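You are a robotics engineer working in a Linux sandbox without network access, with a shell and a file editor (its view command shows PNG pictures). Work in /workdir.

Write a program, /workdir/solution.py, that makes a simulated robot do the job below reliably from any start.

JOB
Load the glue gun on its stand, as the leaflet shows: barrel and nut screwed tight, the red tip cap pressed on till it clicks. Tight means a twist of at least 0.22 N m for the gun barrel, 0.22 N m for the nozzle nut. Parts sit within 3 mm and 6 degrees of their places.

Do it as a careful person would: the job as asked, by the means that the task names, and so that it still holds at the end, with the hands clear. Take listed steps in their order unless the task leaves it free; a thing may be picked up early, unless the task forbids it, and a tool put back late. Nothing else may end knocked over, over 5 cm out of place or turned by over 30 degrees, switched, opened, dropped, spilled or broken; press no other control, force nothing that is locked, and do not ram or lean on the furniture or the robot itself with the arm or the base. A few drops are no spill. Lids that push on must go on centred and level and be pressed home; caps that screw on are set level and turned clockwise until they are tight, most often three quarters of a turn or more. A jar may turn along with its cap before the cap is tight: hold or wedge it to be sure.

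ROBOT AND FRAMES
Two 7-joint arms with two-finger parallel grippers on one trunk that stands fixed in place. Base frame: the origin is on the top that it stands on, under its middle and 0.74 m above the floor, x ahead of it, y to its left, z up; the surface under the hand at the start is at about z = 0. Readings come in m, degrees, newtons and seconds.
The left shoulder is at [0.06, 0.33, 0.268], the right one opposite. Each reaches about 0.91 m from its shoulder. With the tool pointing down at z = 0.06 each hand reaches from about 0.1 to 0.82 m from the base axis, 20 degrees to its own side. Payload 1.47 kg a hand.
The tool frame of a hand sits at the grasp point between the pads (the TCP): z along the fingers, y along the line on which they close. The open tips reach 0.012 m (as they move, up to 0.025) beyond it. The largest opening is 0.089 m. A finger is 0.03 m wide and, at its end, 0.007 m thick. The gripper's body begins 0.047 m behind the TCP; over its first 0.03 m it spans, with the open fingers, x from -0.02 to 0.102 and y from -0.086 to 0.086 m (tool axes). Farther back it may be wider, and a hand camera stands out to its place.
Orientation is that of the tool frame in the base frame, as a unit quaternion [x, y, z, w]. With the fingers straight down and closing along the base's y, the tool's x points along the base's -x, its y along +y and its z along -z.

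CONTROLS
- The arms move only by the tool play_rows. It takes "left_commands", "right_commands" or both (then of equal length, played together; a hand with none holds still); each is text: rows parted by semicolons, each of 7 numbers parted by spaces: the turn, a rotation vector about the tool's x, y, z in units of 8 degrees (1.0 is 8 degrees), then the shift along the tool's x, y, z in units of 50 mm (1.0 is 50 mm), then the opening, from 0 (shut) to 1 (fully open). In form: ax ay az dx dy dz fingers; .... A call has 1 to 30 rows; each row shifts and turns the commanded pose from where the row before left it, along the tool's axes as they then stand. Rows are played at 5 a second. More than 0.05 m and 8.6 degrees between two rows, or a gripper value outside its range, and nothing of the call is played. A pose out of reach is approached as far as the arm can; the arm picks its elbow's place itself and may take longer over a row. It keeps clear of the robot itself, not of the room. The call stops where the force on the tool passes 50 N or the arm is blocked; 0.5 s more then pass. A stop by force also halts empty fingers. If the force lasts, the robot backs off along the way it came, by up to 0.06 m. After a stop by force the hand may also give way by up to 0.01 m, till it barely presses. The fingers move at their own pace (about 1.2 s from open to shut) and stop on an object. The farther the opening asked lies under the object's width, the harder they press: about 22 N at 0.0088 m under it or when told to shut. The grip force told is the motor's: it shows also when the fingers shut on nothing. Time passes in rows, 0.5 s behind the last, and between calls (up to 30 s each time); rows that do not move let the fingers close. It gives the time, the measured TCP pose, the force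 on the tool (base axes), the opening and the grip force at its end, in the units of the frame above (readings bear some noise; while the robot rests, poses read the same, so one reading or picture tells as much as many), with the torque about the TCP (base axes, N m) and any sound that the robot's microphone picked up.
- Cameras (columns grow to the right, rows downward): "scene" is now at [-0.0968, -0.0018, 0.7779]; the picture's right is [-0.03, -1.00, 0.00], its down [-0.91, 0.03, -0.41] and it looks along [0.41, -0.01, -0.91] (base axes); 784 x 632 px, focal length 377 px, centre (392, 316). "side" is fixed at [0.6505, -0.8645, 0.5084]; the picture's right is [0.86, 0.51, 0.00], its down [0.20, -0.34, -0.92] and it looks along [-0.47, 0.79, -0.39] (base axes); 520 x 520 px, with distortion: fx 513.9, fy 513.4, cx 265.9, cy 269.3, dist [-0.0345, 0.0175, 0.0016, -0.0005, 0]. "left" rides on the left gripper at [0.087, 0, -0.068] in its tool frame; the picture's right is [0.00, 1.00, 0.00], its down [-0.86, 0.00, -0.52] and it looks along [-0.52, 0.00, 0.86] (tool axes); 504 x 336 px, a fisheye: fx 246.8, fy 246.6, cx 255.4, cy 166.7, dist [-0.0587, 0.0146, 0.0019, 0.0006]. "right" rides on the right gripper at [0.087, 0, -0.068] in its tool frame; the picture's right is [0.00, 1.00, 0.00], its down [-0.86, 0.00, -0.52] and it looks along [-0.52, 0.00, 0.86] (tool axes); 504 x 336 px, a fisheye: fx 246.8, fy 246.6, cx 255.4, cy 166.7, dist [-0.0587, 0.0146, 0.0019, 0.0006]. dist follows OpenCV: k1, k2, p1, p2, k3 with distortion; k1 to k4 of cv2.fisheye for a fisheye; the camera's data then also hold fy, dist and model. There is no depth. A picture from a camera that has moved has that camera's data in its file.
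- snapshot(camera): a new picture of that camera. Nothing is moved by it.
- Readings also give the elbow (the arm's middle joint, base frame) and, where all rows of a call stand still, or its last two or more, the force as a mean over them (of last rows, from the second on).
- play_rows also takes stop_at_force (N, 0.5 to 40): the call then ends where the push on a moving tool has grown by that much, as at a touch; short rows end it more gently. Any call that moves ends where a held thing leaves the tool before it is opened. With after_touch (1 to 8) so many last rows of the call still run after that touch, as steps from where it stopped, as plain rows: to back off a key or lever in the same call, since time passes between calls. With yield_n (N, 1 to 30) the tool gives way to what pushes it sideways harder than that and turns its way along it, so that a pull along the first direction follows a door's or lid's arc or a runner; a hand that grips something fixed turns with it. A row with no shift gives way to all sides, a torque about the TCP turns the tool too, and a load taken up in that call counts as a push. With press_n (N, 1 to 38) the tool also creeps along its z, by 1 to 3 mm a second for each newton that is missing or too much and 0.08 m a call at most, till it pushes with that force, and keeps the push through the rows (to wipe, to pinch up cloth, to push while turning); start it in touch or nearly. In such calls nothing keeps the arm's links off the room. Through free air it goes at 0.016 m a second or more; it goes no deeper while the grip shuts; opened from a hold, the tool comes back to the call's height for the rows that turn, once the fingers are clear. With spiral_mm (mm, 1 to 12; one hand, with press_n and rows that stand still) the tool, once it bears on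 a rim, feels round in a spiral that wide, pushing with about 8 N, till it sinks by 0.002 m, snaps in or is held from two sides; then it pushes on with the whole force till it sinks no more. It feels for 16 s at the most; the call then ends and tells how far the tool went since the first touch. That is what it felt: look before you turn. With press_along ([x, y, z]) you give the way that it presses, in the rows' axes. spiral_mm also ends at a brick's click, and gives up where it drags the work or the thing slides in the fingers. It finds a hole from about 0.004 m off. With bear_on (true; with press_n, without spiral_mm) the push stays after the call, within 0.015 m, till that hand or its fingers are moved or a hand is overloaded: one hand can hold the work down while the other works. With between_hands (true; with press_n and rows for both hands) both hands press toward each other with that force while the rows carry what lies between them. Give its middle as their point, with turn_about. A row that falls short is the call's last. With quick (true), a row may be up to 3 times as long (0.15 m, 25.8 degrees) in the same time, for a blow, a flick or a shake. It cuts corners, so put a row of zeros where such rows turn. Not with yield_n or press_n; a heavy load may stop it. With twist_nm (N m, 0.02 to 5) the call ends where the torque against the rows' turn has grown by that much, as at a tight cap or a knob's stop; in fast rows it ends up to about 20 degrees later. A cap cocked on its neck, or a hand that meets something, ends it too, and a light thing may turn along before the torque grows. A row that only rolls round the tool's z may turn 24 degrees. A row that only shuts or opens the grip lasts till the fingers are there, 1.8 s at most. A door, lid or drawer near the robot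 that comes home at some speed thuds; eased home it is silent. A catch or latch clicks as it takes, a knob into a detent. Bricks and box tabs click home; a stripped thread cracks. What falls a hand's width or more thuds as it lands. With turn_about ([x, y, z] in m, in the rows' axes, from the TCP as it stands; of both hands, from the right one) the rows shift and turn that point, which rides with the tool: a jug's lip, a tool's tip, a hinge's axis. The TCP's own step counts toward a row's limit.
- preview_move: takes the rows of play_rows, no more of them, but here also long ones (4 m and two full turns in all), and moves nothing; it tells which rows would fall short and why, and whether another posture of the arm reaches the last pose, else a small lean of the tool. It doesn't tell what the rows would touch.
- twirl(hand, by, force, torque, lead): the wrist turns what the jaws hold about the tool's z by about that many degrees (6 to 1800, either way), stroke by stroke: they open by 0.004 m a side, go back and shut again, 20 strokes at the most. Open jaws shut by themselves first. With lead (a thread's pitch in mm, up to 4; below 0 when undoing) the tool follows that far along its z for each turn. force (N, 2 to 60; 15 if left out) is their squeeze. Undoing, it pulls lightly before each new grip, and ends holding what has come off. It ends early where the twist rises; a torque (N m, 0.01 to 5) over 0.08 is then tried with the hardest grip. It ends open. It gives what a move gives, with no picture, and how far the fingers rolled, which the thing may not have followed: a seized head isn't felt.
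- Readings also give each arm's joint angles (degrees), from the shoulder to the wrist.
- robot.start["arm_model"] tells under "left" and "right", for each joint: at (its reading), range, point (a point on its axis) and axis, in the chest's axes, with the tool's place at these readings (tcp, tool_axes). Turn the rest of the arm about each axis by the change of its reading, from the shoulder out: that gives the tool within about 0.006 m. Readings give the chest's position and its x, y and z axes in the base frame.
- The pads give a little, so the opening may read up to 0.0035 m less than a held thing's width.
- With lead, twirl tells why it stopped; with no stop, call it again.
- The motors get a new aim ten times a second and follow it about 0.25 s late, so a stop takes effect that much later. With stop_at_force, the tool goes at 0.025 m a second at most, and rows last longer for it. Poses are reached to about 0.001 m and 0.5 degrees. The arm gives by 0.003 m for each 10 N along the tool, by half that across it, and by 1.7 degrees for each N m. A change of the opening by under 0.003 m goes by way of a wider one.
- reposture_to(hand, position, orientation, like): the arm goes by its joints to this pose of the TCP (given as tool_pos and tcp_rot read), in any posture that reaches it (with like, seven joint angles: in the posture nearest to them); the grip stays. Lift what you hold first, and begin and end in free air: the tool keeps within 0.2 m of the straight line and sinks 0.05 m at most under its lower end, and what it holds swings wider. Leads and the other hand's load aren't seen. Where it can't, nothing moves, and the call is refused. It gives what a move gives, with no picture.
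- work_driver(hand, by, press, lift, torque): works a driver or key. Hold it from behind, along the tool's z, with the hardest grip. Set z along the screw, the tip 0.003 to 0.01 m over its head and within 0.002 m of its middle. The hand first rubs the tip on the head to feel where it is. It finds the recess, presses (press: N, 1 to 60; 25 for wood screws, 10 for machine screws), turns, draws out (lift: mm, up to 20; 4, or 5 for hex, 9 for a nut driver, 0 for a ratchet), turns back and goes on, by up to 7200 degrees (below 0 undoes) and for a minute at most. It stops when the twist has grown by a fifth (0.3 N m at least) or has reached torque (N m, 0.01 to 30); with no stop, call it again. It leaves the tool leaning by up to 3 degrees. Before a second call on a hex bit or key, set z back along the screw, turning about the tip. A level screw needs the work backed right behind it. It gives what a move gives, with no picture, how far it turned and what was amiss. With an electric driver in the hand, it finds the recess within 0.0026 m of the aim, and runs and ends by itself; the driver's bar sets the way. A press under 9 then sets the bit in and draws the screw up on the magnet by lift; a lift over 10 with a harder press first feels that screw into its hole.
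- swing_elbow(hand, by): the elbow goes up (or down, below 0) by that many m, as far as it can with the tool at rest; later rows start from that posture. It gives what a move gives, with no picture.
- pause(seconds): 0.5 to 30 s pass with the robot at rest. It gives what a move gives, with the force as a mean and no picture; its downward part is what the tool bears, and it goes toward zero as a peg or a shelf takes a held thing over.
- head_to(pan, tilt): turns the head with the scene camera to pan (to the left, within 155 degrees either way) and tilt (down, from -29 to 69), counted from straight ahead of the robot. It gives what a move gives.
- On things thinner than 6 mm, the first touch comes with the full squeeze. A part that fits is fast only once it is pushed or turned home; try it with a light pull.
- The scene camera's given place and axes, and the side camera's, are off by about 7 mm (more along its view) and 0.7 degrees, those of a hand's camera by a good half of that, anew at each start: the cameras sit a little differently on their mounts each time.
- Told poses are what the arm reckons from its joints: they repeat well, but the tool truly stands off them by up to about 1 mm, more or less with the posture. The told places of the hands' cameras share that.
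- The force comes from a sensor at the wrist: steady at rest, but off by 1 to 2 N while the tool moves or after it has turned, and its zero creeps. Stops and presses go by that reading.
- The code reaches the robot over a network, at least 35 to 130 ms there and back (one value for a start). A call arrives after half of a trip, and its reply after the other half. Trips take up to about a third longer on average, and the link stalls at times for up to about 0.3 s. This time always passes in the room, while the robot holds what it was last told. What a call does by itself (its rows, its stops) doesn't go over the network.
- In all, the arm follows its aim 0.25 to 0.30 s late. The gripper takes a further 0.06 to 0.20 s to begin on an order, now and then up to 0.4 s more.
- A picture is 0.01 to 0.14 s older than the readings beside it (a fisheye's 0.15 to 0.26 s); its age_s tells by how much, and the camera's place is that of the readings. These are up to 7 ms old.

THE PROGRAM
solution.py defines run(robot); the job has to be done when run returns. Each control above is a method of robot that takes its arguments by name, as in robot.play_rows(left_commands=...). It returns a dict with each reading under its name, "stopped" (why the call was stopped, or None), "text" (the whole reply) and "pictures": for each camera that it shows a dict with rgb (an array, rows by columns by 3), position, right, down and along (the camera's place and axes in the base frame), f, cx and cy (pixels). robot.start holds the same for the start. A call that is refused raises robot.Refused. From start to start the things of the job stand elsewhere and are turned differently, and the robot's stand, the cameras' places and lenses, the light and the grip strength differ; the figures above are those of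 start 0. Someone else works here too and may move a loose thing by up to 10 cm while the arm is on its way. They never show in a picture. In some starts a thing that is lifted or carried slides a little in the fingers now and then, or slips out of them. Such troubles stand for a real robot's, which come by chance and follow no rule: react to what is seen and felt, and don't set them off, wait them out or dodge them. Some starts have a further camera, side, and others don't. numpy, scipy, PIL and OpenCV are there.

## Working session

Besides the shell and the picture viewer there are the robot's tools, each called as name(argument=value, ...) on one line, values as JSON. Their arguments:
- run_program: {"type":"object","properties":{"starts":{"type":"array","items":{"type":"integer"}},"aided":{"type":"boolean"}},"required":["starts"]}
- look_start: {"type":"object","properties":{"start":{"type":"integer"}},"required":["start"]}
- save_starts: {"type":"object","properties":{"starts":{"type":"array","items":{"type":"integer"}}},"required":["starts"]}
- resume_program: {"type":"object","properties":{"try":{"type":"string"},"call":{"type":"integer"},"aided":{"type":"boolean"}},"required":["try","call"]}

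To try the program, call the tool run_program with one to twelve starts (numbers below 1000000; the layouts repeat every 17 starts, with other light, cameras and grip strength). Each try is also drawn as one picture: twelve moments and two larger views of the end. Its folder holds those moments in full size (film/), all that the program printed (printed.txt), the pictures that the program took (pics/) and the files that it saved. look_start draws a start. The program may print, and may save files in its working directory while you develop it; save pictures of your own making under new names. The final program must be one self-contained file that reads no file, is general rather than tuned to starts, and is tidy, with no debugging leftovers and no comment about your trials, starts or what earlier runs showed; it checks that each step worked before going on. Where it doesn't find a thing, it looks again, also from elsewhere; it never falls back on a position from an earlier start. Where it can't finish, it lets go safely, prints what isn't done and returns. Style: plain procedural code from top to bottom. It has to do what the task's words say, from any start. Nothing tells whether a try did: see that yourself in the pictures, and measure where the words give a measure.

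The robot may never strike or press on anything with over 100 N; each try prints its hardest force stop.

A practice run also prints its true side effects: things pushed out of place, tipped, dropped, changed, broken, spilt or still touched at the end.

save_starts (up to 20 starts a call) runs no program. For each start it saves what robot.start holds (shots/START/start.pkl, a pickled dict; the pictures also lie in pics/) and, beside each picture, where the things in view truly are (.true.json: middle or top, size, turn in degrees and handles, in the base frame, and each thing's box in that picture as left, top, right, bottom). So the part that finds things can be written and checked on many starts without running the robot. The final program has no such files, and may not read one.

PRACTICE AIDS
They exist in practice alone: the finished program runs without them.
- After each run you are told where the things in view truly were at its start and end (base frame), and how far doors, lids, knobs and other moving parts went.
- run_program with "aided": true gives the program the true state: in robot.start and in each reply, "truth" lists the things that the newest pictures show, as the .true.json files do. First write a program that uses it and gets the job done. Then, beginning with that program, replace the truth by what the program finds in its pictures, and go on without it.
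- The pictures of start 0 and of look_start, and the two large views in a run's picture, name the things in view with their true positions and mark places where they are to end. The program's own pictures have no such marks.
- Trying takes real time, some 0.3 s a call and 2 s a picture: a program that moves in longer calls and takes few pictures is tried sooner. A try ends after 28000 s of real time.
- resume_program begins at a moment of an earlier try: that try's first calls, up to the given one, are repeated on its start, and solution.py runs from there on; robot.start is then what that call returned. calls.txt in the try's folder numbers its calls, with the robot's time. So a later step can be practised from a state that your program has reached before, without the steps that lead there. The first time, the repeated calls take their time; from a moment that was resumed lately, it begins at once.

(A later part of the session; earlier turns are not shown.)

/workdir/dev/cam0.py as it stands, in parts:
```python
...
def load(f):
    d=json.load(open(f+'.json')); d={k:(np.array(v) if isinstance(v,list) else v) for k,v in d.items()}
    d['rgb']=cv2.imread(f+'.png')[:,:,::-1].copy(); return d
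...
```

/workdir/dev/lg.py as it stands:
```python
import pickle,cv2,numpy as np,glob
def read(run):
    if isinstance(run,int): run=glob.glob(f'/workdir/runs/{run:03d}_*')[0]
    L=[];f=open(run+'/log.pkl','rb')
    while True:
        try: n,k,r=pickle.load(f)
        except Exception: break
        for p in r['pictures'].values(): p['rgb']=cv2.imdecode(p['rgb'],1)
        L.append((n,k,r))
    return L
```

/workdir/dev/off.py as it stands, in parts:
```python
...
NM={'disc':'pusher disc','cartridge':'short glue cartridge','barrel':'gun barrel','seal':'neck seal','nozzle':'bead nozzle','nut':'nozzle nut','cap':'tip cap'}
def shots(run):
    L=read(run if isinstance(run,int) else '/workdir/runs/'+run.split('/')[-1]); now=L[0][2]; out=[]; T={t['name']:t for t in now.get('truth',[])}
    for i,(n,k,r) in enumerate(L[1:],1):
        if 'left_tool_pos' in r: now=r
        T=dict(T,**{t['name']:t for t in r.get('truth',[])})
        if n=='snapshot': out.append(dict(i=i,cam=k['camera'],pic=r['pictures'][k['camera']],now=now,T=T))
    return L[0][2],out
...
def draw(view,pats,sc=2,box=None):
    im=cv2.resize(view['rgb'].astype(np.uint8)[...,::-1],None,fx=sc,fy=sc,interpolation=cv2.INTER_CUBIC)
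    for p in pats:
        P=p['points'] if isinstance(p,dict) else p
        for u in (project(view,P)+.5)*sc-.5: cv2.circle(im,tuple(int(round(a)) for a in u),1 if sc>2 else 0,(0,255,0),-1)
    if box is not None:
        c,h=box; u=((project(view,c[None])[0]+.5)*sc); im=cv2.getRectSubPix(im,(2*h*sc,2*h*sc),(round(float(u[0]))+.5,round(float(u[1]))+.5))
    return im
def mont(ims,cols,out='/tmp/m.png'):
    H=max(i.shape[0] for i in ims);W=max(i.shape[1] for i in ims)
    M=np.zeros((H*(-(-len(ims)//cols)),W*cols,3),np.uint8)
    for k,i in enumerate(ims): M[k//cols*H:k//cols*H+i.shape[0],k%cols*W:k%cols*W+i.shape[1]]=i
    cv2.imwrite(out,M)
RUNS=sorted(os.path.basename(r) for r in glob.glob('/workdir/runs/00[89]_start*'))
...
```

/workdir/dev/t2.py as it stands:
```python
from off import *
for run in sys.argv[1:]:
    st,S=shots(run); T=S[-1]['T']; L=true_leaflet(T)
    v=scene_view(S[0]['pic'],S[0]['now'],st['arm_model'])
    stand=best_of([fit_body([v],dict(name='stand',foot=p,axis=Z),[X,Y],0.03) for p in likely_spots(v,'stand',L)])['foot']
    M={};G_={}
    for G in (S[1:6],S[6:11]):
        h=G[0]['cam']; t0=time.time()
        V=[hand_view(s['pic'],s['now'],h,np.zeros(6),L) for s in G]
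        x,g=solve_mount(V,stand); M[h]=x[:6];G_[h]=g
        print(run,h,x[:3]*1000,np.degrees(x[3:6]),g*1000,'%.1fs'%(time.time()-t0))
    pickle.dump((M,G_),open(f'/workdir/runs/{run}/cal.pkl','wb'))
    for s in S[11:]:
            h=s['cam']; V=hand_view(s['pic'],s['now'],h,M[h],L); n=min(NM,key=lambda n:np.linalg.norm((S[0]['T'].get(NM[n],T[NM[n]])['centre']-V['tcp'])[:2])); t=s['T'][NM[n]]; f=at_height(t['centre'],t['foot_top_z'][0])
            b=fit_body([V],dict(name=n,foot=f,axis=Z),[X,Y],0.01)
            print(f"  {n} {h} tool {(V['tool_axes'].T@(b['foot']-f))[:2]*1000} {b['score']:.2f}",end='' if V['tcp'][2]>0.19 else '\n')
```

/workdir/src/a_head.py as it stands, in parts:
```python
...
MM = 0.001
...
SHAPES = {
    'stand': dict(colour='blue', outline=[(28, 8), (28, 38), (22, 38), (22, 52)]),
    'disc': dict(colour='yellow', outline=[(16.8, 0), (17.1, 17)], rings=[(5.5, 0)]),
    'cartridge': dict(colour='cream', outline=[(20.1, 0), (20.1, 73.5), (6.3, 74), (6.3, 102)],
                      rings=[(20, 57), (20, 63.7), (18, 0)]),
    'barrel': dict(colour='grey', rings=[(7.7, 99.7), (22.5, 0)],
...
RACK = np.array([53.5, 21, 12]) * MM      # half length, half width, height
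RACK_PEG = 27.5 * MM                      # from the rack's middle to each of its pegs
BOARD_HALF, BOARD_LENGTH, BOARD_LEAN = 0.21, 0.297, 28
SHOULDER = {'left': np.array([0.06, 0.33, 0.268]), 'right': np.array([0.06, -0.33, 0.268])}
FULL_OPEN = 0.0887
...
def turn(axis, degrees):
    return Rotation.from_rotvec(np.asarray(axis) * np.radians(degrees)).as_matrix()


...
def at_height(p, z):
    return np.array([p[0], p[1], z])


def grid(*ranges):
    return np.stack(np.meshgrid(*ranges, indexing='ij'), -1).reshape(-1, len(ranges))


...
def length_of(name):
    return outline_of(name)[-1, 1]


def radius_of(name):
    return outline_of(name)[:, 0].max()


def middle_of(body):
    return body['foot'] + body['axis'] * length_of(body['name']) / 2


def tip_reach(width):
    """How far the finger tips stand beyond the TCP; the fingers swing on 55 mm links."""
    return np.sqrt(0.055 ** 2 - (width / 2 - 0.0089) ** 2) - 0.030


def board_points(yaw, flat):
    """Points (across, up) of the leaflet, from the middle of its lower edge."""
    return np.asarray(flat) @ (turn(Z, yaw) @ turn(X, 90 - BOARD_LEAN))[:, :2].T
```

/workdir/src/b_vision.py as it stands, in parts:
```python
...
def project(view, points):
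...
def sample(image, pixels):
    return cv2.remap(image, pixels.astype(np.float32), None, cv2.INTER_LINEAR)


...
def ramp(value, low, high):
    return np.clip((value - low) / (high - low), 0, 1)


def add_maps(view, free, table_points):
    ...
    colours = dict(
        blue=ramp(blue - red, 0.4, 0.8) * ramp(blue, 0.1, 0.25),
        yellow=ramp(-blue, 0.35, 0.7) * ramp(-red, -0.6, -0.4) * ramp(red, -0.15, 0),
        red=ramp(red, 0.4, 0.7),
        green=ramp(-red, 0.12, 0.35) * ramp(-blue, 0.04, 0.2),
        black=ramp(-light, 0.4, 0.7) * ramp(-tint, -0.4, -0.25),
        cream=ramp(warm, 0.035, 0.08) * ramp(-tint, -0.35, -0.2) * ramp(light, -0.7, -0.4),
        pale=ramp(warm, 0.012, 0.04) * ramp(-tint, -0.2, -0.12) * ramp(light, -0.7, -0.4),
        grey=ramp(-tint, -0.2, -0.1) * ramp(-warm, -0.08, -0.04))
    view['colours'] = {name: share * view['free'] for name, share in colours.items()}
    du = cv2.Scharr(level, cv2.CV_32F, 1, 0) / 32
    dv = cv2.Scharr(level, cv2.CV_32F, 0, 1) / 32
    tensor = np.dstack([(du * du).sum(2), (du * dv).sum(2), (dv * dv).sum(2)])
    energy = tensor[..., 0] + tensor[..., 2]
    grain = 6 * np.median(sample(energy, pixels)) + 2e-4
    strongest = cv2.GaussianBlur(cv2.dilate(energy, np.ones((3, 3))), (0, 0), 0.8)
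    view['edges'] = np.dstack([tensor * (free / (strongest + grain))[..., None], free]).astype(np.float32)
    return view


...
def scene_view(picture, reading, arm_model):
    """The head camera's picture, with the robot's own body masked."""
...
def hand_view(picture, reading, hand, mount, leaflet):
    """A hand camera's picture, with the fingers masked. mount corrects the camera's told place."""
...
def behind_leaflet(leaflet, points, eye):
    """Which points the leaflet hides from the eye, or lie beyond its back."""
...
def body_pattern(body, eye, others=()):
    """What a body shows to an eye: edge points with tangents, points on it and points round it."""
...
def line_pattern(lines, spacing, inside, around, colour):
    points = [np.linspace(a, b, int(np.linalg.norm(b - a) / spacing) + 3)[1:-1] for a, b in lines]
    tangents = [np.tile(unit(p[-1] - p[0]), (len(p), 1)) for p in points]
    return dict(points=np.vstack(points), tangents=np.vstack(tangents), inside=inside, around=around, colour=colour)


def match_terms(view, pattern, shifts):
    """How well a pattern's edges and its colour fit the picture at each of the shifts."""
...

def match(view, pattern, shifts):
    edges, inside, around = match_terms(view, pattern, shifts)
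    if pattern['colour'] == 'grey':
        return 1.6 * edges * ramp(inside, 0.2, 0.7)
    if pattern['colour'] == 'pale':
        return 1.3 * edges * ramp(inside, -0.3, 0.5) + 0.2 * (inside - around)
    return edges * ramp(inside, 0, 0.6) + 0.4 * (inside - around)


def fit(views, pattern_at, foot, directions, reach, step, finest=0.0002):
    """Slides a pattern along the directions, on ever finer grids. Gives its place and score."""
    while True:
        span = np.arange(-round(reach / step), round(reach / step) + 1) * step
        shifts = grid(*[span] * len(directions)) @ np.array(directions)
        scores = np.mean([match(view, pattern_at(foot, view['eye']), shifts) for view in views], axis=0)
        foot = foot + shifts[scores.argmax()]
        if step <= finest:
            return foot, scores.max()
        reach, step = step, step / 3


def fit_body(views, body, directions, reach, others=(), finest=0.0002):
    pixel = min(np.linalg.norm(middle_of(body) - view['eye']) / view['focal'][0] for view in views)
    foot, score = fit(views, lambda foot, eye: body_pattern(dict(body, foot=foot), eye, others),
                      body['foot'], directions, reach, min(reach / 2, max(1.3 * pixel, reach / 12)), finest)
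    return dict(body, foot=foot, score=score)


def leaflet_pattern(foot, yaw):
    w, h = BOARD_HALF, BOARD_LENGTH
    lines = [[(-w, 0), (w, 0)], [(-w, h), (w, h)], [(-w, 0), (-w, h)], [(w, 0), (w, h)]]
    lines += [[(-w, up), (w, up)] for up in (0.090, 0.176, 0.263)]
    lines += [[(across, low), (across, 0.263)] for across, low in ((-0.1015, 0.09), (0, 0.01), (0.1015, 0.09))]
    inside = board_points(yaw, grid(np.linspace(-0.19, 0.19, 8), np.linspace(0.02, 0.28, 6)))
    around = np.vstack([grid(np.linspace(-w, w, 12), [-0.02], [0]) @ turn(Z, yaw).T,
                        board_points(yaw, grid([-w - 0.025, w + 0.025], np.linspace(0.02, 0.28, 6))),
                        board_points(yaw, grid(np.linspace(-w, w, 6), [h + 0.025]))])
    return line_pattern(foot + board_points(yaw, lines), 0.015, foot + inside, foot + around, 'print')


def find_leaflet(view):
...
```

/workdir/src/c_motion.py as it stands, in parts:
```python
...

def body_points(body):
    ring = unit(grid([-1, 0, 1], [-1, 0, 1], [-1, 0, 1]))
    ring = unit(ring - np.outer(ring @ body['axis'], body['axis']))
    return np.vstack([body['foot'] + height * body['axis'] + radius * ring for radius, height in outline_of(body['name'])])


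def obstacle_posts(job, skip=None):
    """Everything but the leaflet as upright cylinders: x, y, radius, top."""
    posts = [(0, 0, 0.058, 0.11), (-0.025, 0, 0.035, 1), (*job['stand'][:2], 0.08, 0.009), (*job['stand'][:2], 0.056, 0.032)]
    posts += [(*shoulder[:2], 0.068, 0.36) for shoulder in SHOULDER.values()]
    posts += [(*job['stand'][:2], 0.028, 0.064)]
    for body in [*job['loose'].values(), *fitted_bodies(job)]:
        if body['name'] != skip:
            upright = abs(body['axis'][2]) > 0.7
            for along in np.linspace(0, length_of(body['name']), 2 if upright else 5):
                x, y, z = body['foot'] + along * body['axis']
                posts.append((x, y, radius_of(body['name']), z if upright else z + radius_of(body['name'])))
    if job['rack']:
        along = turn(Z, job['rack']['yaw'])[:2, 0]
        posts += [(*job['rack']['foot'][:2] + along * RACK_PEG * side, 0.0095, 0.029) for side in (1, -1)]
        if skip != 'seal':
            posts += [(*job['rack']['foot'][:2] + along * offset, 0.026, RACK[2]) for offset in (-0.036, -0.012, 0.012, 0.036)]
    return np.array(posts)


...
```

```bash
cd /workdir && python3 - <<'EOF'
s=open('src/b_vision.py').read()
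a=s.index("def match(view"); 
s=s[:a]+'''def match(view, pattern, shifts):
    """About 1 where the picture shows the pattern; faint colours count for more."""
    edges, inside, around = match_terms(view, pattern, shifts)
    if pattern['colour'] == 'grey':
        return 2.2 * edges * ramp(inside, 0.2, 0.7)
    gain = 1.5 if pattern['colour'] in ('pale', 'cream') else 1
    return gain * edges * ramp(inside, 0, 0.6) + 0.4 * (inside - around)


def fit(views, pattern_at, foot, directions, reach, step, finest):
    """Slides a pattern along the directions, on ever finer grids. Gives its place and score."""
    while True:
        span = np.arange(-round(reach / step), round(reach / step) + 1) * step
        shifts = grid(*[span] * len(directions)) @ np.array(directions)
        scores = np.mean([match(view, pattern_at(foot, view['eye']), shifts) for view in views], axis=0)
        foot = foot + shifts[scores.argmax()]
        if step <= finest:
            return foot, scores.max()
        reach, step = step, step / 3


def fit_body(views, body, directions, reach, others=(), finest=0.0002):
    pixel = min(np.linalg.norm(middle_of(body) - view['eye']) / view['focal'][0] for view in views)
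    foot, score = fit(views, lambda foot, eye: body_pattern(dict(body, foot=foot), eye, others),
                      body['foot'], directions, reach, min(reach / 2, max(1.3 * pixel, reach / 12)), finest)
    return dict(body, foot=foot, score=score)


def best_of(candidates):
    return max(candidates, key=lambda candidate: candidate['score'], default=dict(score=0))


def ranked(candidates):
    return sorted(candidates, key=lambda candidate: -candidate['score'])


def fit_turned(views, body, directions, pivots, angles=(12, 6, 3, 1.5)):
    """Fits a body's turn about the pivots along with its place."""
    best = fit_body(views, body, directions, 0.003)
    for angle, pivot in itertools.product(angles, pivots):
        tries = [body_at(body['name'], middle_of(best), turn(pivot, by) @ best['axis']) for by in (angle, -angle)]
        best = best_of([best] + [fit_body(views, other, directions, 0.003) for other in tries])
    return best


def fit_fixture(views, pattern_of, guess, reach, yaws):
    """Fits the place and the turn of the leaflet or the rack."""
    fits = []
    for yaw in guess['yaw'] + np.array(yaws):
        foot, score = fit(views, lambda foot, eye: pattern_of(foot, yaw), guess['foot'], [X, Y], reach, 0.0025, MM)
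        fits.append(dict(foot=foot, yaw=yaw, score=score))
    return best_of(fits)


# ---------------------------------------------------------------- finding things in pictures

def leaflet_pattern(foot, yaw):
    w, h = BOARD_HALF, BOARD_LENGTH
    lines = [[(-w, 0), (w, 0)], [(-w, h), (w, h)], [(-w, 0), (-w, h)], [(w, 0), (w, h)]]
    lines += [[(-w, up), (w, up)] for up in (0.090, 0.176, 0.263)]
    lines += [[(across, low), (across, 0.263)] for across, low in ((-0.1015, 0.09), (0, 0.01), (0.1015, 0.09))]
    inside = board_points(yaw, grid(np.linspace(-0.19, 0.19, 8), np.linspace(0.02, 0.28, 6)))
    around = np.vstack([grid(np.linspace(-w, w, 12), [-0.02], [0]) @ turn(Z, yaw).T,
                        board_points(yaw, grid([-w - 0.025, w + 0.025], np.linspace(0.02, 0.28, 6))),
                        board_points(yaw, grid(np.linspace(-w, w, 6), [h + 0.025]))])
    return line_pattern(foot + board_points(yaw, lines), 0.015, foot + inside, foot + around, 'print')


def find_leaflet(view):
    """The leaflet is the pale, printed board. Gives the middle of its lower edge and its turn."""
    places = grid(np.arange(0.1, 0.85, 0.015), np.arange(-0.7, 0.7, 0.015), [0])
    guesses = []
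    for yaw in range(-175, 0, 5):
        pattern = leaflet_pattern(np.zeros(3), yaw)
        inside, around = (sample(view['colours']['print'], project(view, pattern[key] + places[:, None])).mean(axis=1)
                          for key in ('inside', 'around'))
        guesses.append(dict(foot=places[(inside - around).argmax()], yaw=yaw, score=(inside - around).max()))
    return best_of(fit_fixture([view], leaflet_pattern, guess, 0.045, range(-2, 3)) for guess in ranked(guesses)[:5])


def likely_spots(view, colour, radius, height, leaflet):
    """Places on the table, the likeliest first, over which the picture shows a thing of this colour."""
    across = np.arange(-0.8, 0.8, 0.004)
    spots = grid(np.arange(-0.15, 0.85, 0.004), across, [0]).reshape(-1, len(across), 3)
    pixels = project(view, spots + height * Z)
    share = sample(view['colours'][colour], pixels)
    if colour in ('grey', 'pale'):
        share *= ramp(sample(cv2.blur(view['edges'][..., 0] + view['edges'][..., 2], (7, 7)), pixels), 0.15, 0.35)
    share = cv2.GaussianBlur(share, (0, 0), 0.5 * radius / 0.004) - cv2.GaussianBlur(share, (0, 0), 2 * radius / 0.004)
    peaks = (share == cv2.dilate(share, np.ones((9, 9)))) & (share > 0.06)
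    spots = spots[peaks][np.argsort(-share[peaks])]
    steep = np.linalg.norm(spots - view['eye'], axis=1) < 1.9 * view['eye'][2]
    return spots[steep & ~behind_leaflet(leaflet, spots + height * Z, view['eye'])]


def rack_pattern(foot, yaw):
    corners = np.array([[1, 1, 1], [1, -1, 1], [-1, -1, 1], [-1, 1, 1], [1, 1, 1]])
    rim = np.linspace(corners[:-1], corners[1:], 5, endpoint=False).reshape(-1, 3)
    corners, inside, around = (foot + (points * (RACK + margin * (X + Y))) @ turn(Z, yaw).T
                               for points, margin in ((corners, 0), (rim, -0.004), (rim, 0.009)))
    return line_pattern(zip(corners, corners[1:]), 0.005, inside, around, 'black')


def seeing(views, points, leaflet):
    """The views that show most of the points."""
    return [view for view in views if np.mean(sample(view['free'], project(view, points)[None])[0]
                                              * ~behind_leaflet(leaflet, points, view['eye'])) > 0.75]


def find_rack(view, leaflet):
    rough = best_of(fit_fixture([view], rack_pattern, dict(foot=spot, yaw=leaflet['yaw']), 0.04, range(0, 180, 10))
                    for spot in likely_spots(view, 'black', 0.035, RACK[2], leaflet)[:8])
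    return fit_fixture([view], rack_pattern, rough, 0.005, range(-5, 6)) if rough['score'] else rough


def resting_poses(name, spot, fallen):
    """The ways a part can rest with its middle over a spot of the table."""
    half = length_of(name) / 2
    if name == 'seal':
        return [body_at(name, at_height(spot, floor + half), Z) for floor in (0, RACK[2], RACK_POST)]
    if not fallen:
        return [body_at(name, at_height(spot, half), Z)]
    lying = turn(Y, SHAPES[name].get('dip', 0)) @ X
    middle = at_height(spot, radius_of(name) * lying[0] + half * lying[2])
    return [body_at(name, at_height(spot, half), -Z)] + [body_at(name, middle, turn(Z, yaw) @ lying) for yaw in range(0, 360, 15)]


def search(view, name, leaflet, fallen=False, near=None):
    """All that looks like this part in one picture, the best first; near limits it to 0.15 m round a place."""
    height = RACK_POST if name == 'seal' else radius_of(name) if fallen else 0.6 * length_of(name)
    spots = likely_spots(view, SHAPES[name]['colour'], radius_of(name), height, leaflet)
    if near is not None:
        spots = spots[np.linalg.norm(spots - at_height(near, 0), axis=1) < 0.15]
    reach = 0.008 + 0.3 * length_of(name)
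    return ranked(best_of(fit_body([view], body, [X, Y], reach, finest=0.0012) for body in resting_poses(name, spot, fallen))
                  for spot in spots[:8 if fallen else 20])
'''
s=s.replace("""    view['colours'] = {name""","""    ink = cv2.morphologyEx(light, cv2.MORPH_BLACKHAT, np.ones((7, 7))) > 0.09
    paper = cv2.morphologyEx(colours['cream'] * (light > -0.2), cv2.MORPH_CLOSE, np.ones((9, 9)))
    colours['print'] = cv2.morphologyEx(ink * paper, cv2.MORPH_CLOSE, np.ones((31, 31))) if view['dist'] is None else paper
    view['colours'] = {name""")
open('src/b_vision.py','w').write(s)
s=open('src/a_head.py').read()
s=s.replace('''def tip_reach''','''def body_at(name, middle, axis):
    return dict(name=name, foot=middle - axis * length_of(name) / 2, axis=axis)


def tip_reach''')
s=s.replace("BOARD_HALF, BOARD_LENGTH","RACK_POST = 24 * MM                       # height of the shoulder that the seal's peg has\nBOARD_HALF, BOARD_LENGTH",1)
open('src/a_head.py','w').write(s)
EOF
cd dev; sed -i "s/likely_spots(v,'stand',L)/likely_spots(v,'blue',.028,.03,L)/" t2.py; cat > t1.py <<'EOF'
from off import *
np.set_printoptions(precision=0)
for run in RUNS[int(sys.argv[1])::2]:
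    st,S=shots(run); s=S[0]; T=dict(S[-1]['T'],**s['T']); M,G=pickle.load(open(f'/workdir/runs/{run}/cal.pkl','rb'));t0=time.time()
    v=scene_view(s['pic'],s['now'],st['arm_model'])
    L=find_leaflet(v);t=T['leaflet']; c=search(v,'stand',L); d=G['right']-c[0]['foot']; R=find_rack(v,L)
    o=f"{run[9:]} L {L['score']:.2f} {1000*(turn(Z,t['yaw']).T@(L['foot']+d-t['centre']))[:2]} {L['yaw']-t['yaw']} sta {c[0]['score']:.2f}/{best_of(c[1:])['score']:.2f} {d[:2]*1000} R {(R['foot']+d)[:2]*1000} {R['yaw']} {R['score']:.2f}|"
    for n in NM:
        c=search(v,n,L,T[NM[n]]['tilt']>60)
        tc=np.array(T[NM[n]]['centre'])-d
        ok=[b['score'] for b in c if np.linalg.norm((middle_of(b)-tc)[:2])<0.02];bad=[b['score'] for b in c if np.linalg.norm((middle_of(b)-tc)[:2])>=0.02]
        a,b=max(ok,default=0),max(bad,default=0)
        o+=f" {n[:3]} {a*100:.0f}/{b*100:.0f}{'!' if b>a-0.05 else ''}"
    print(o,f'{time.time()-t0:.0f}s',flush=True)
EOF
export OMP_NUM_THREADS=1 OPENBLAS_NUM_THREADS=1; (python3 t1.py 0 > /tmp/a.txt 2>&1 & python3 t1.py 1 >/tmp/b.txt 2>&1; wait); cat /tmp/a.txt /tmp/b.txt
```

```text
0 L 0.52 [ 11. -72.] 1.0 sta 0.94/0.00 [-11.  11.] R [ 477. -197.] -44 0.95| dis 105/8 car 100/48 bar 71/53 sea 32/0 noz 43/52! nut 109/60 cap 90/0 4s
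16 L 0.72 [  3. -80.] -1.0 sta 0.87/0.00 [-2. -4.] R [ 295. -374.] -89 0.88| dis 95/7 car 105/41 bar 72/36 sea 73/0 noz 0/43! nut 101/58 cap 80/0 4s
1 L 0.73 [  1. -84.] 0.0 sta 0.87/0.00 [ -1. -10.] R [ 472. -194.] -45 0.99| dis 98/5 car 103/57 bar 0/82! sea 64/0 noz 54/50! nut 104/55 cap 75/0 4s
11 L 0.60 [  2. -84.] 0.0 sta 0.88/0.00 [-4.  4.] R [ 474. -196.] -45 1.02| dis 100/0 car 90/45 bar 45/65! sea 66/0 noz 46/48! nut 101/64 cap 72/0 4s
13 L 0.67 [  4. -76.] -1.0 sta 0.83/0.00 [-8.  6.] R [ 399. -375.] -90 0.97| dis 101/0 car 101/53 bar 0/48! sea 67/0 noz 42/53! nut 101/59 cap 73/0 4s
3 L 0.62 [  4. -91.] 1.0 sta 0.84/0.00 [11. -4.] R [ 470. -194.] -45 0.99| dis 101/8 car 99/36 bar 74/38 sea 81/0 noz 59/44 nut 103/64 cap 76/0 4s
4 L 0.56 [ 12. -73.] 0.0 sta 0.92/0.00 [-3. -3.] R [ 477. -193.] -45 0.94| dis 110/6 car 82/52 bar 69/37 sea 72/0 noz 61/46 nut 108/60 cap 83/0 4s
6 L 0.71 [ -2. -80.] 0.0 sta 0.84/0.00 [2. 3.] R [ 397. -277.] -90 0.91| dis 108/0 car 83/45 bar 37/46! sea 66/0 noz 63/56 nut 105/74 cap 82/0 4s
14 L 0.72 [  2. -84.] 0.0 sta 0.90/0.00 [-11.  -8.] R [ 473. -195.] -44 1.03| dis 112/9 car 86/39 bar 38/42! sea 56/0 noz 58/50 nut 108/54 cap 86/0 5s
8 L 0.61 [ -2. -87.] 0.0 sta 0.84/0.00 [  7. -10.] R [847. 507.] -134 0.77| dis 100/0 car 63/42 bar 36/50! sea 84/0 noz 0/52! nut 99/78 cap 61/0 4s
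10 L 0.65 [  1. -87.] 0.0 sta 0.87/0.00 [-0.  1.] R [ 472. -194.] -45 0.99| dis 116/8 car 97/37 bar 0/40! sea 78/0 noz 63/52 nut 102/72 cap 84/0 4s
12 L 0.65 [ -9. -80.] -1.0 sta 0.85/0.00 [-0.  9.] R [222. -56.] -136 0.94| dis 93/4 car 92/46 bar 40/74! sea 92/0 noz 0/54! nut 104/57 cap 90/0 4s
2 L 0.64 [  3. -84.] 0.0 sta 0.87/0.00 [ -1. -18.] R [ 474. -193.] -45 1.00| dis 95/0 car 88/47 bar 35/54! sea 65/0 noz 65/45 nut 96/53 cap 71/0 4s
32 L 0.69 [  3. -88.] 0.0 sta 0.86/0.00 [ 0. -0.] R [ 471. -194.] -45 0.99| dis 100/10 car 95/37 bar 74/42 sea 63/0 noz 65/43 nut 110/70 cap 83/0 4s
5 L 0.74 [ -2. -87.] -1.0 sta 0.88/0.00 [11.  3.] R [ 394. -276.] -91 0.90| dis 122/0 car 104/53 bar 0/45! sea 75/0 noz 54/53! nut 106/63 cap 93/0 4s
9 L 0.60 [  6. -71.] 0.0 sta 0.95/0.00 [-11.   4.] R [ 477. -196.] -45 0.88| dis 99/10 car 100/36 bar 0/41! sea 79/0 noz 48/51! nut 108/57 cap 95/0 4s
```

```bash
cd /workdir/dev; cat > t10.py <<'EOF'
from off import *
ims=[]
for run in ['009_start1','009_start10','009_start5','009_start12','008_start8','009_start9']:
    st,S=shots(run); s=S[0]; T=dict(S[-1]['T'],**s['T']); M,G=pickle.load(open(f'/workdir/runs/{run}/cal.pkl','rb'));t0=time.time()
    v=scene_view(s['pic'],s['now'],st['arm_model']);L=find_leaflet(v)
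    c=search(v,'barrel',L)[:1]+search(v,'nozzle',L)[:2]; sp=likely_spots(v,'grey',.027,.06,L);print(len(sp))
    ims.append(draw(v,[body_pattern(b,v['eye']) for b in c],2,(G['right']+.05*X,120)))
    w=dict(v,rgb=np.dstack([np.clip((v['edges'][...,0]+v['edges'][...,2])*255,0,255)]*3))
    ims.append(draw(w,[(sp[:,None]+.06*Z+grid([-1,0,1],[-1,0,1],[0])*.001).reshape(-1,3)],2,(G['right']+.05*X,120)))
mont(ims,4)
EOF
python3 t10.py
```

```text
62
56
50
57
58
49
```

View /tmp/m.png

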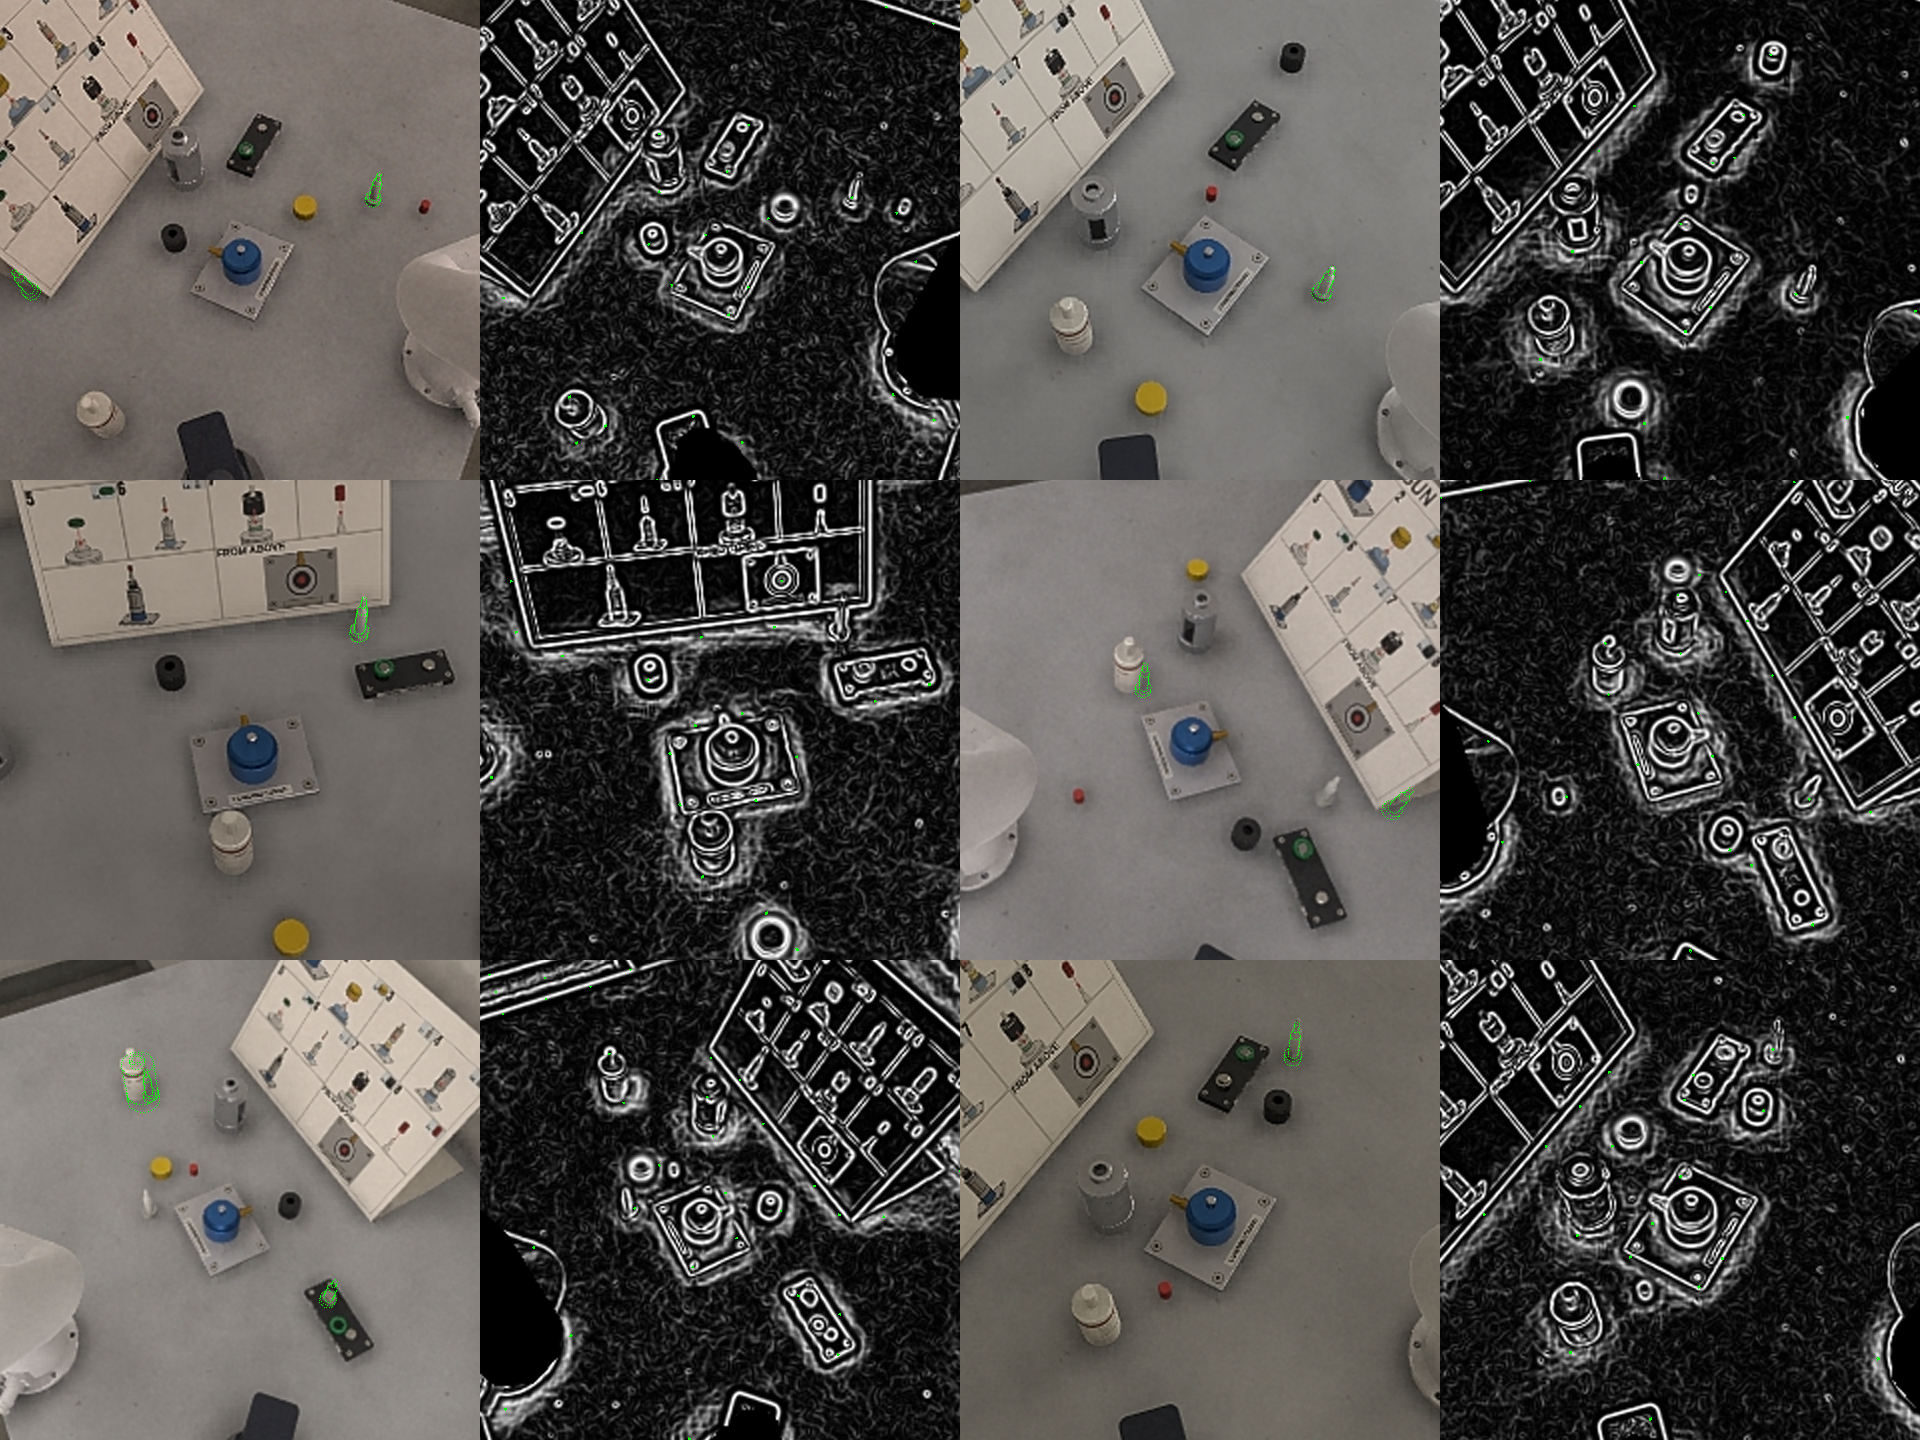

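```bash
cd /workdir && python3 - <<'EOF'
s=open('src/b_vision.py').read()
a=s.index("def likely_spots"); b=s.index("def rack_pattern")
s=s[:a]+'''def tiles_showing(views, colour, height, leaflet, near=None):
    """Middles of the table's tiles over which some view shows edges and this colour."""
    tiles = grid(np.arange(-0.12, 0.85, TILE), np.arange(-0.78, 0.8, TILE), [0])
    if near is not None:
        tiles = at_height(near, 0) + grid(np.arange(-2, 3), np.arange(-2, 3), [0]) * TILE
    span = np.linspace(-0.5, 0.5, 21) * TILE
    offsets = grid(span, span, [0])
    showing = np.zeros(len(tiles), bool)
    for view in views:
        share = sample(view['colours'][colour] * view['busy'], project(view, tiles[:, None] + offsets + height * Z))
        table = sample(view['colours']['table'], project(view, tiles[:, None] + 2 * offsets))
        steep = np.linalg.norm(tiles - view['eye'], axis=1) < 2 * view['eye'][2]
        showing |= (share.sum(axis=1) > 2) & (table.mean(axis=1) > 0.2) & steep
    return tiles[showing & ((tiles - leaflet['foot']) @ turn(Z, leaflet['yaw'])[:, 1] < WALL_BEHIND)]


'''+s[b:]
s=s.replace("likely_spots(view, 'black', 0.035, RACK[2], leaflet)[:8])","tiles_showing([view], 'black', RACK[2], leaflet))").replace("0.04, range(0, 180, 10))","TILE / 2, range(0, 180, 15))").replace("range(-5, 6)","range(-7, 8)")
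a=s.index("def search(")
s=s[:a]+'''def search(views, name, leaflet, fallen=False, near=None):
    """All that looks like this part in the pictures, the best first."""
    height = RACK[2] if name == 'seal' else radius_of(name) if fallen else 0.6 * length_of(name)
    found = []
    for tile in tiles_showing(views, SHAPES[name]['colour'], height, leaflet, near):
        some = seeing(views, tile + grid([-0.02, 0, 0.02], [-0.02, 0, 0.02], [height]), leaflet, 0.3)
        rough = best_of(fit_body(some, body, [X, Y], 0.55 * TILE, finest=0.003) for body in resting_poses(name, tile, fallen) if some)
        if rough['score'] > 0.15:
            found.append(refit(views, rough, leaflet))
    return ranked(found)


def refit(views, body, leaflet, reach=0.004):
    """Slides a part on what it rests on, in those views that show it."""
    some = seeing(views, body_points(body), leaflet)
    return fit_body(some, body, [X, Y], reach) | dict(views=len(some)) if some else dict(body, score=0)
'''
s=s.replace('''def seeing(views, points, leaflet):
    """The views that show most of the points."""''','''def seeing(views, points, leaflet, share=0.6):
    """The views that show so large a share of the points."""''').replace("view['eye'])) > 0.75]","view['eye'])) > share]")
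s=s.replace("        grey=ramp(","        table=ramp(-np.abs(warm), -0.035, -0.02) * ramp(-np.abs(light), -0.6, -0.4),\n        grey=ramp(")
s=s.replace("""free]).astype(np.float32)
    return view""","""free]).astype(np.float32)
    view['busy'] = cv2.dilate(np.float32(energy * free > 2 * grain), np.ones((7, 7)))
    return view""")
s=s.replace("reach / 12","reach / 15")
open('src/b_vision.py','w').write(s)
m=open('src/c_motion.py').read()
a=m.index("def body_points"); b=m.index("def obstacle_posts")
bp=m[a:b]; m=m[:a]+m[b:]
open('src/c_motion.py','w').write(m)
s=open('src/a_head.py').read()
s=s.replace("def tip_reach",bp+"def tip_reach").replace("SHOULDER = ","WALL_BEHIND = 0.2                         # from the leaflet's lower edge\nTILE = 0.06\nSHOULDER = ",1)
open('src/a_head.py','w').write(s)
EOF
cd dev; cat > t1.py <<'EOF'
from off import *
np.set_printoptions(precision=0)
for run in RUNS[int(sys.argv[1])::2]:
    st,S=shots(run); s=S[0]; T=dict(S[-1]['T'],**S[10]['T']); M,G=pickle.load(open(f'/workdir/runs/{run}/cal.pkl','rb'));t0=time.time()
    v=scene_view(s['pic'],s['now'],st['arm_model'])
    L=find_leaflet(v);t=T['leaflet']; c=search([v],'stand',L); d=G['right']-c[0]['foot']; v['eye']+=d; L['foot']+=d; R=find_rack(v,L)
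    V=[hand_view(s['pic'],s['now'],s['cam'],M[s['cam']],L) for s in S[1:11]]
    o=f"{run[9:]} R {(R['foot'])[:2]*1000} {R['yaw']} {R['score']:.2f}|"
    def free(b):
        p=b['foot']; l=(p-L['foot'])@turn(Z,L['yaw']); r=np.abs((p-R['foot'])@turn(Z,R['yaw']))
        return all(np.linalg.norm((p-T[NM[m]]['centre'])[:2])>radius_of(m)+radius_of(n) for m in NM if m!=n) and np.linalg.norm(p-G['right'])>0.05+radius_of(n) and not (abs(l[0])<.22 and l[1]>0) and (n=='seal' or (r[:2]>RACK[:2]+.005).any()) and min(np.linalg.norm((p-q)[:2]) for q in [*SHOULDER.values(),0*Z])>.065+radius_of(n)
    for views in ([v],V):
      for n in NM:
        c=[b for b in search(views,n,L,T[NM[n]]['tilt']>60) if free(b)]
        tc=np.array(T[NM[n]]['centre'])
        ok=[b for b in c if np.linalg.norm((middle_of(b)-tc)[:2])<0.02];bad=[b for b in c if np.linalg.norm((middle_of(b)-tc)[:2])>=0.05]
        a,b=best_of(ok),best_of(bad)
        o+=f" {n[:3]} {a['score']*100:.0f}({a.get('views')})/{b['score']*100:.0f}({b.get('views','')}){'!'+str(b.get('foot',0*Z)[:2]*100) if b['score']>a['score']-0.05 else ''}".replace('(1)','').replace('()','')
      print(o,f'{time.time()-t0:.0f}s',flush=True);o='     '
EOF
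export OMP_NUM_THREADS=1 OPENBLAS_NUM_THREADS=1; (python3 t1.py 0 > /tmp/a.txt 2>&1 & python3 t1.py 1 >/tmp/b.txt 2>&1; wait); cat /tmp/a.txt /tmp/b.txt
```

```text
Still running in the background as job /tmp/bash_jobs.1000/15e95a9218a3 (pid 2591).
```

```bash
cat /tmp/a.txt /tmp/b.txt; kill -- -$(cat /tmp/bash_jobs.1000/15e95a9218a3/pid)
```

```text
0 R [ 477. -197.] -44 0.95| dis 105/0 car 101/33 bar 73/39 sea 0(None)/0![0. 0.] noz 44/52![37. 16.] nut 110/40 cap 90/0 12s
      dis 113(10)/0 car 46(4)/34 bar 86(8)/49(2) sea 30(6)/0 noz 44(7)/44![40. 20.] nut 111(9)/19(3) cap 93(8)/0 54s
16 R [ 296. -374.] -90 0.88| dis 95/0 car 107/29 bar 73/37 sea 74/0 noz 57/54![44.  3.] nut 101/39 cap 81/0 10s
      dis 107(7)/0 car 100(8)/31 bar 88(5)/20 sea 76(8)/0 noz 83(8)/38 nut 101(4)/21(3) cap 75(4)/0 54s
1 R [ 472. -193.] -45 0.99| dis 98/0 car 104/41 bar 55/37 sea 63/0 noz 57/45 nut 104/39 cap 75/0 12s
      dis 109(8)/0 car 95(3)/47(2) bar 73(5)/33 sea 77(6)/0 noz 70(4)/34(4) nut 111(10)/25 cap 74(3)/0 56s
11 R [ 474. -196.] -45 1.02| dis 100/0 car 90/33 bar 54/44 sea 66/0 noz 46/51![-3. 43.] nut 102/34 cap 72/0 10s
      dis 113(10)/0 car 84(6)/41 bar 72(8)/38 sea 78(7)/0 noz 63(4)/38 nut 104(8)/26(4) cap 90(8)/0 53s
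13 R [ 399. -375.] -90 0.97| dis 101/0 car 102/39 bar 45/47![34.  8.] sea 67/0 noz 42/53![ 54. -36.] nut 102/37 cap 73/0 10s
      dis 102(3)/0 car 91(8)/29(2) bar 65(7)/25 sea 79(7)/0 noz 80(5)/37(4) nut 101(9)/30(2) cap 108(10)/0 50s
3 R [ 469. -193.] -45 0.99| dis 102/0 car 101/36 bar 76/39 sea 82/0 noz 60/54 nut 103/35 cap 77/0 12s
      dis 110(6)/0 car 99(3)/49(2) bar 85(8)/27(2) sea 85(5)/0 noz 69(3)/36 nut 106(7)/21(3) cap 79(3)/0 51s
4 R [ 478. -193.] -45 0.94| dis 111/0 car 82/35 bar 70/41 sea 72/0 noz 61/47 nut 108/52 cap 84/0 10s
      dis 115(9)/0 car 82(7)/50(2) bar 76(4)/35(2) sea 86(6)/0 noz 63(3)/47 nut 93(7)/19(3) cap 100(7)/0 49s
6 R [ 397. -277.] -90 0.91| dis 108/0 car 83/42 bar 50/35 sea 66/0 noz 63/57 nut 105/34 cap 82/0 9s
      dis 117(10)/0 car 84(8)/24(3) bar 65(3)/20(3) sea 81(8)/0 noz 83(10)/33(4) nut 100(8)/47 cap 107(8)/0 51s
14 R [ 473. -195.] -44 1.03| dis 113/0 car 87/28 bar 54/41 sea 56/0 noz 58/63![-2. 45.] nut 109/44 cap 86/0 30s
      dis 81(4)/0 car 87(8)/45 bar 63(8)/31 sea 57(7)/0 noz 67(8)/47(5) nut 106(9)/21(4) cap 83(7)/0 277s
8 R [222. -54.] -134 1.02| dis 100/0 car 63/30 bar 64/47 sea 84/0 noz 17/44![ -3. -44.] nut 99/47 cap 61/0 11s
      dis 116(8)/0 car 48/39 bar 76(3)/29 sea 80(8)/0 noz 71(10)/37 nut 108(10)/30 cap 108(10)/0 52s
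10 R [ 472. -195.] -45 0.99| dis 116/0 car 98/34 bar 54/43 sea 78/0 noz 64/53 nut 103/60 cap 85/0 10s
      dis 113(8)/0 car 93(9)/47(2) bar 81(6)/27 sea 78(6)/0 noz 81(8)/37(2) nut 90(4)/20(3) cap 96(10)/0 55s
12 R [222. -57.] -136 0.93| dis 94/0 car 92/30 bar 54/50![-0. 43.] sea 93/0 noz 57/54![ 36. -12.] nut 105/50 cap 91/0 10s
      dis 66(3)/0 car 100(7)/35 bar 80(3)/22(2) sea 80(8)/0 noz 83(6)/39(3) nut 110(9)/24(3) cap 97(9)/0 50s
2 R [ 474. -193.] -44 1.00| dis 96/0 car 89/43 bar 52/54![-12.  -5.] sea 65/0 noz 66/46 nut 96/41 cap 71/0 10s
      dis 113(10)/0 car 96(7)/41 bar 77(8)/28 sea 77(6)/0 noz 83(10)/34(4) nut 95(4)/24(4) cap 100(8)/0 51s
32 R [ 472. -194.] -45 0.99| dis 100/0 car 96/38 bar 74/45 sea 64/0 noz 65/50 nut 111/43 cap 83/0 11s
      dis 110(8)/0 car 90(5)/43 bar 59(6)/30 sea 62(5)/0 noz 74(7)/34 nut 111(9)/21(3) cap 70(4)/0 53s
5 R [ 394. -276.] -91 0.89| dis 122/0 car 107/41 bar 60/45 sea 75/0 noz 54/56![ 51. -28.] nut 108/44 cap 94/0 12s
```

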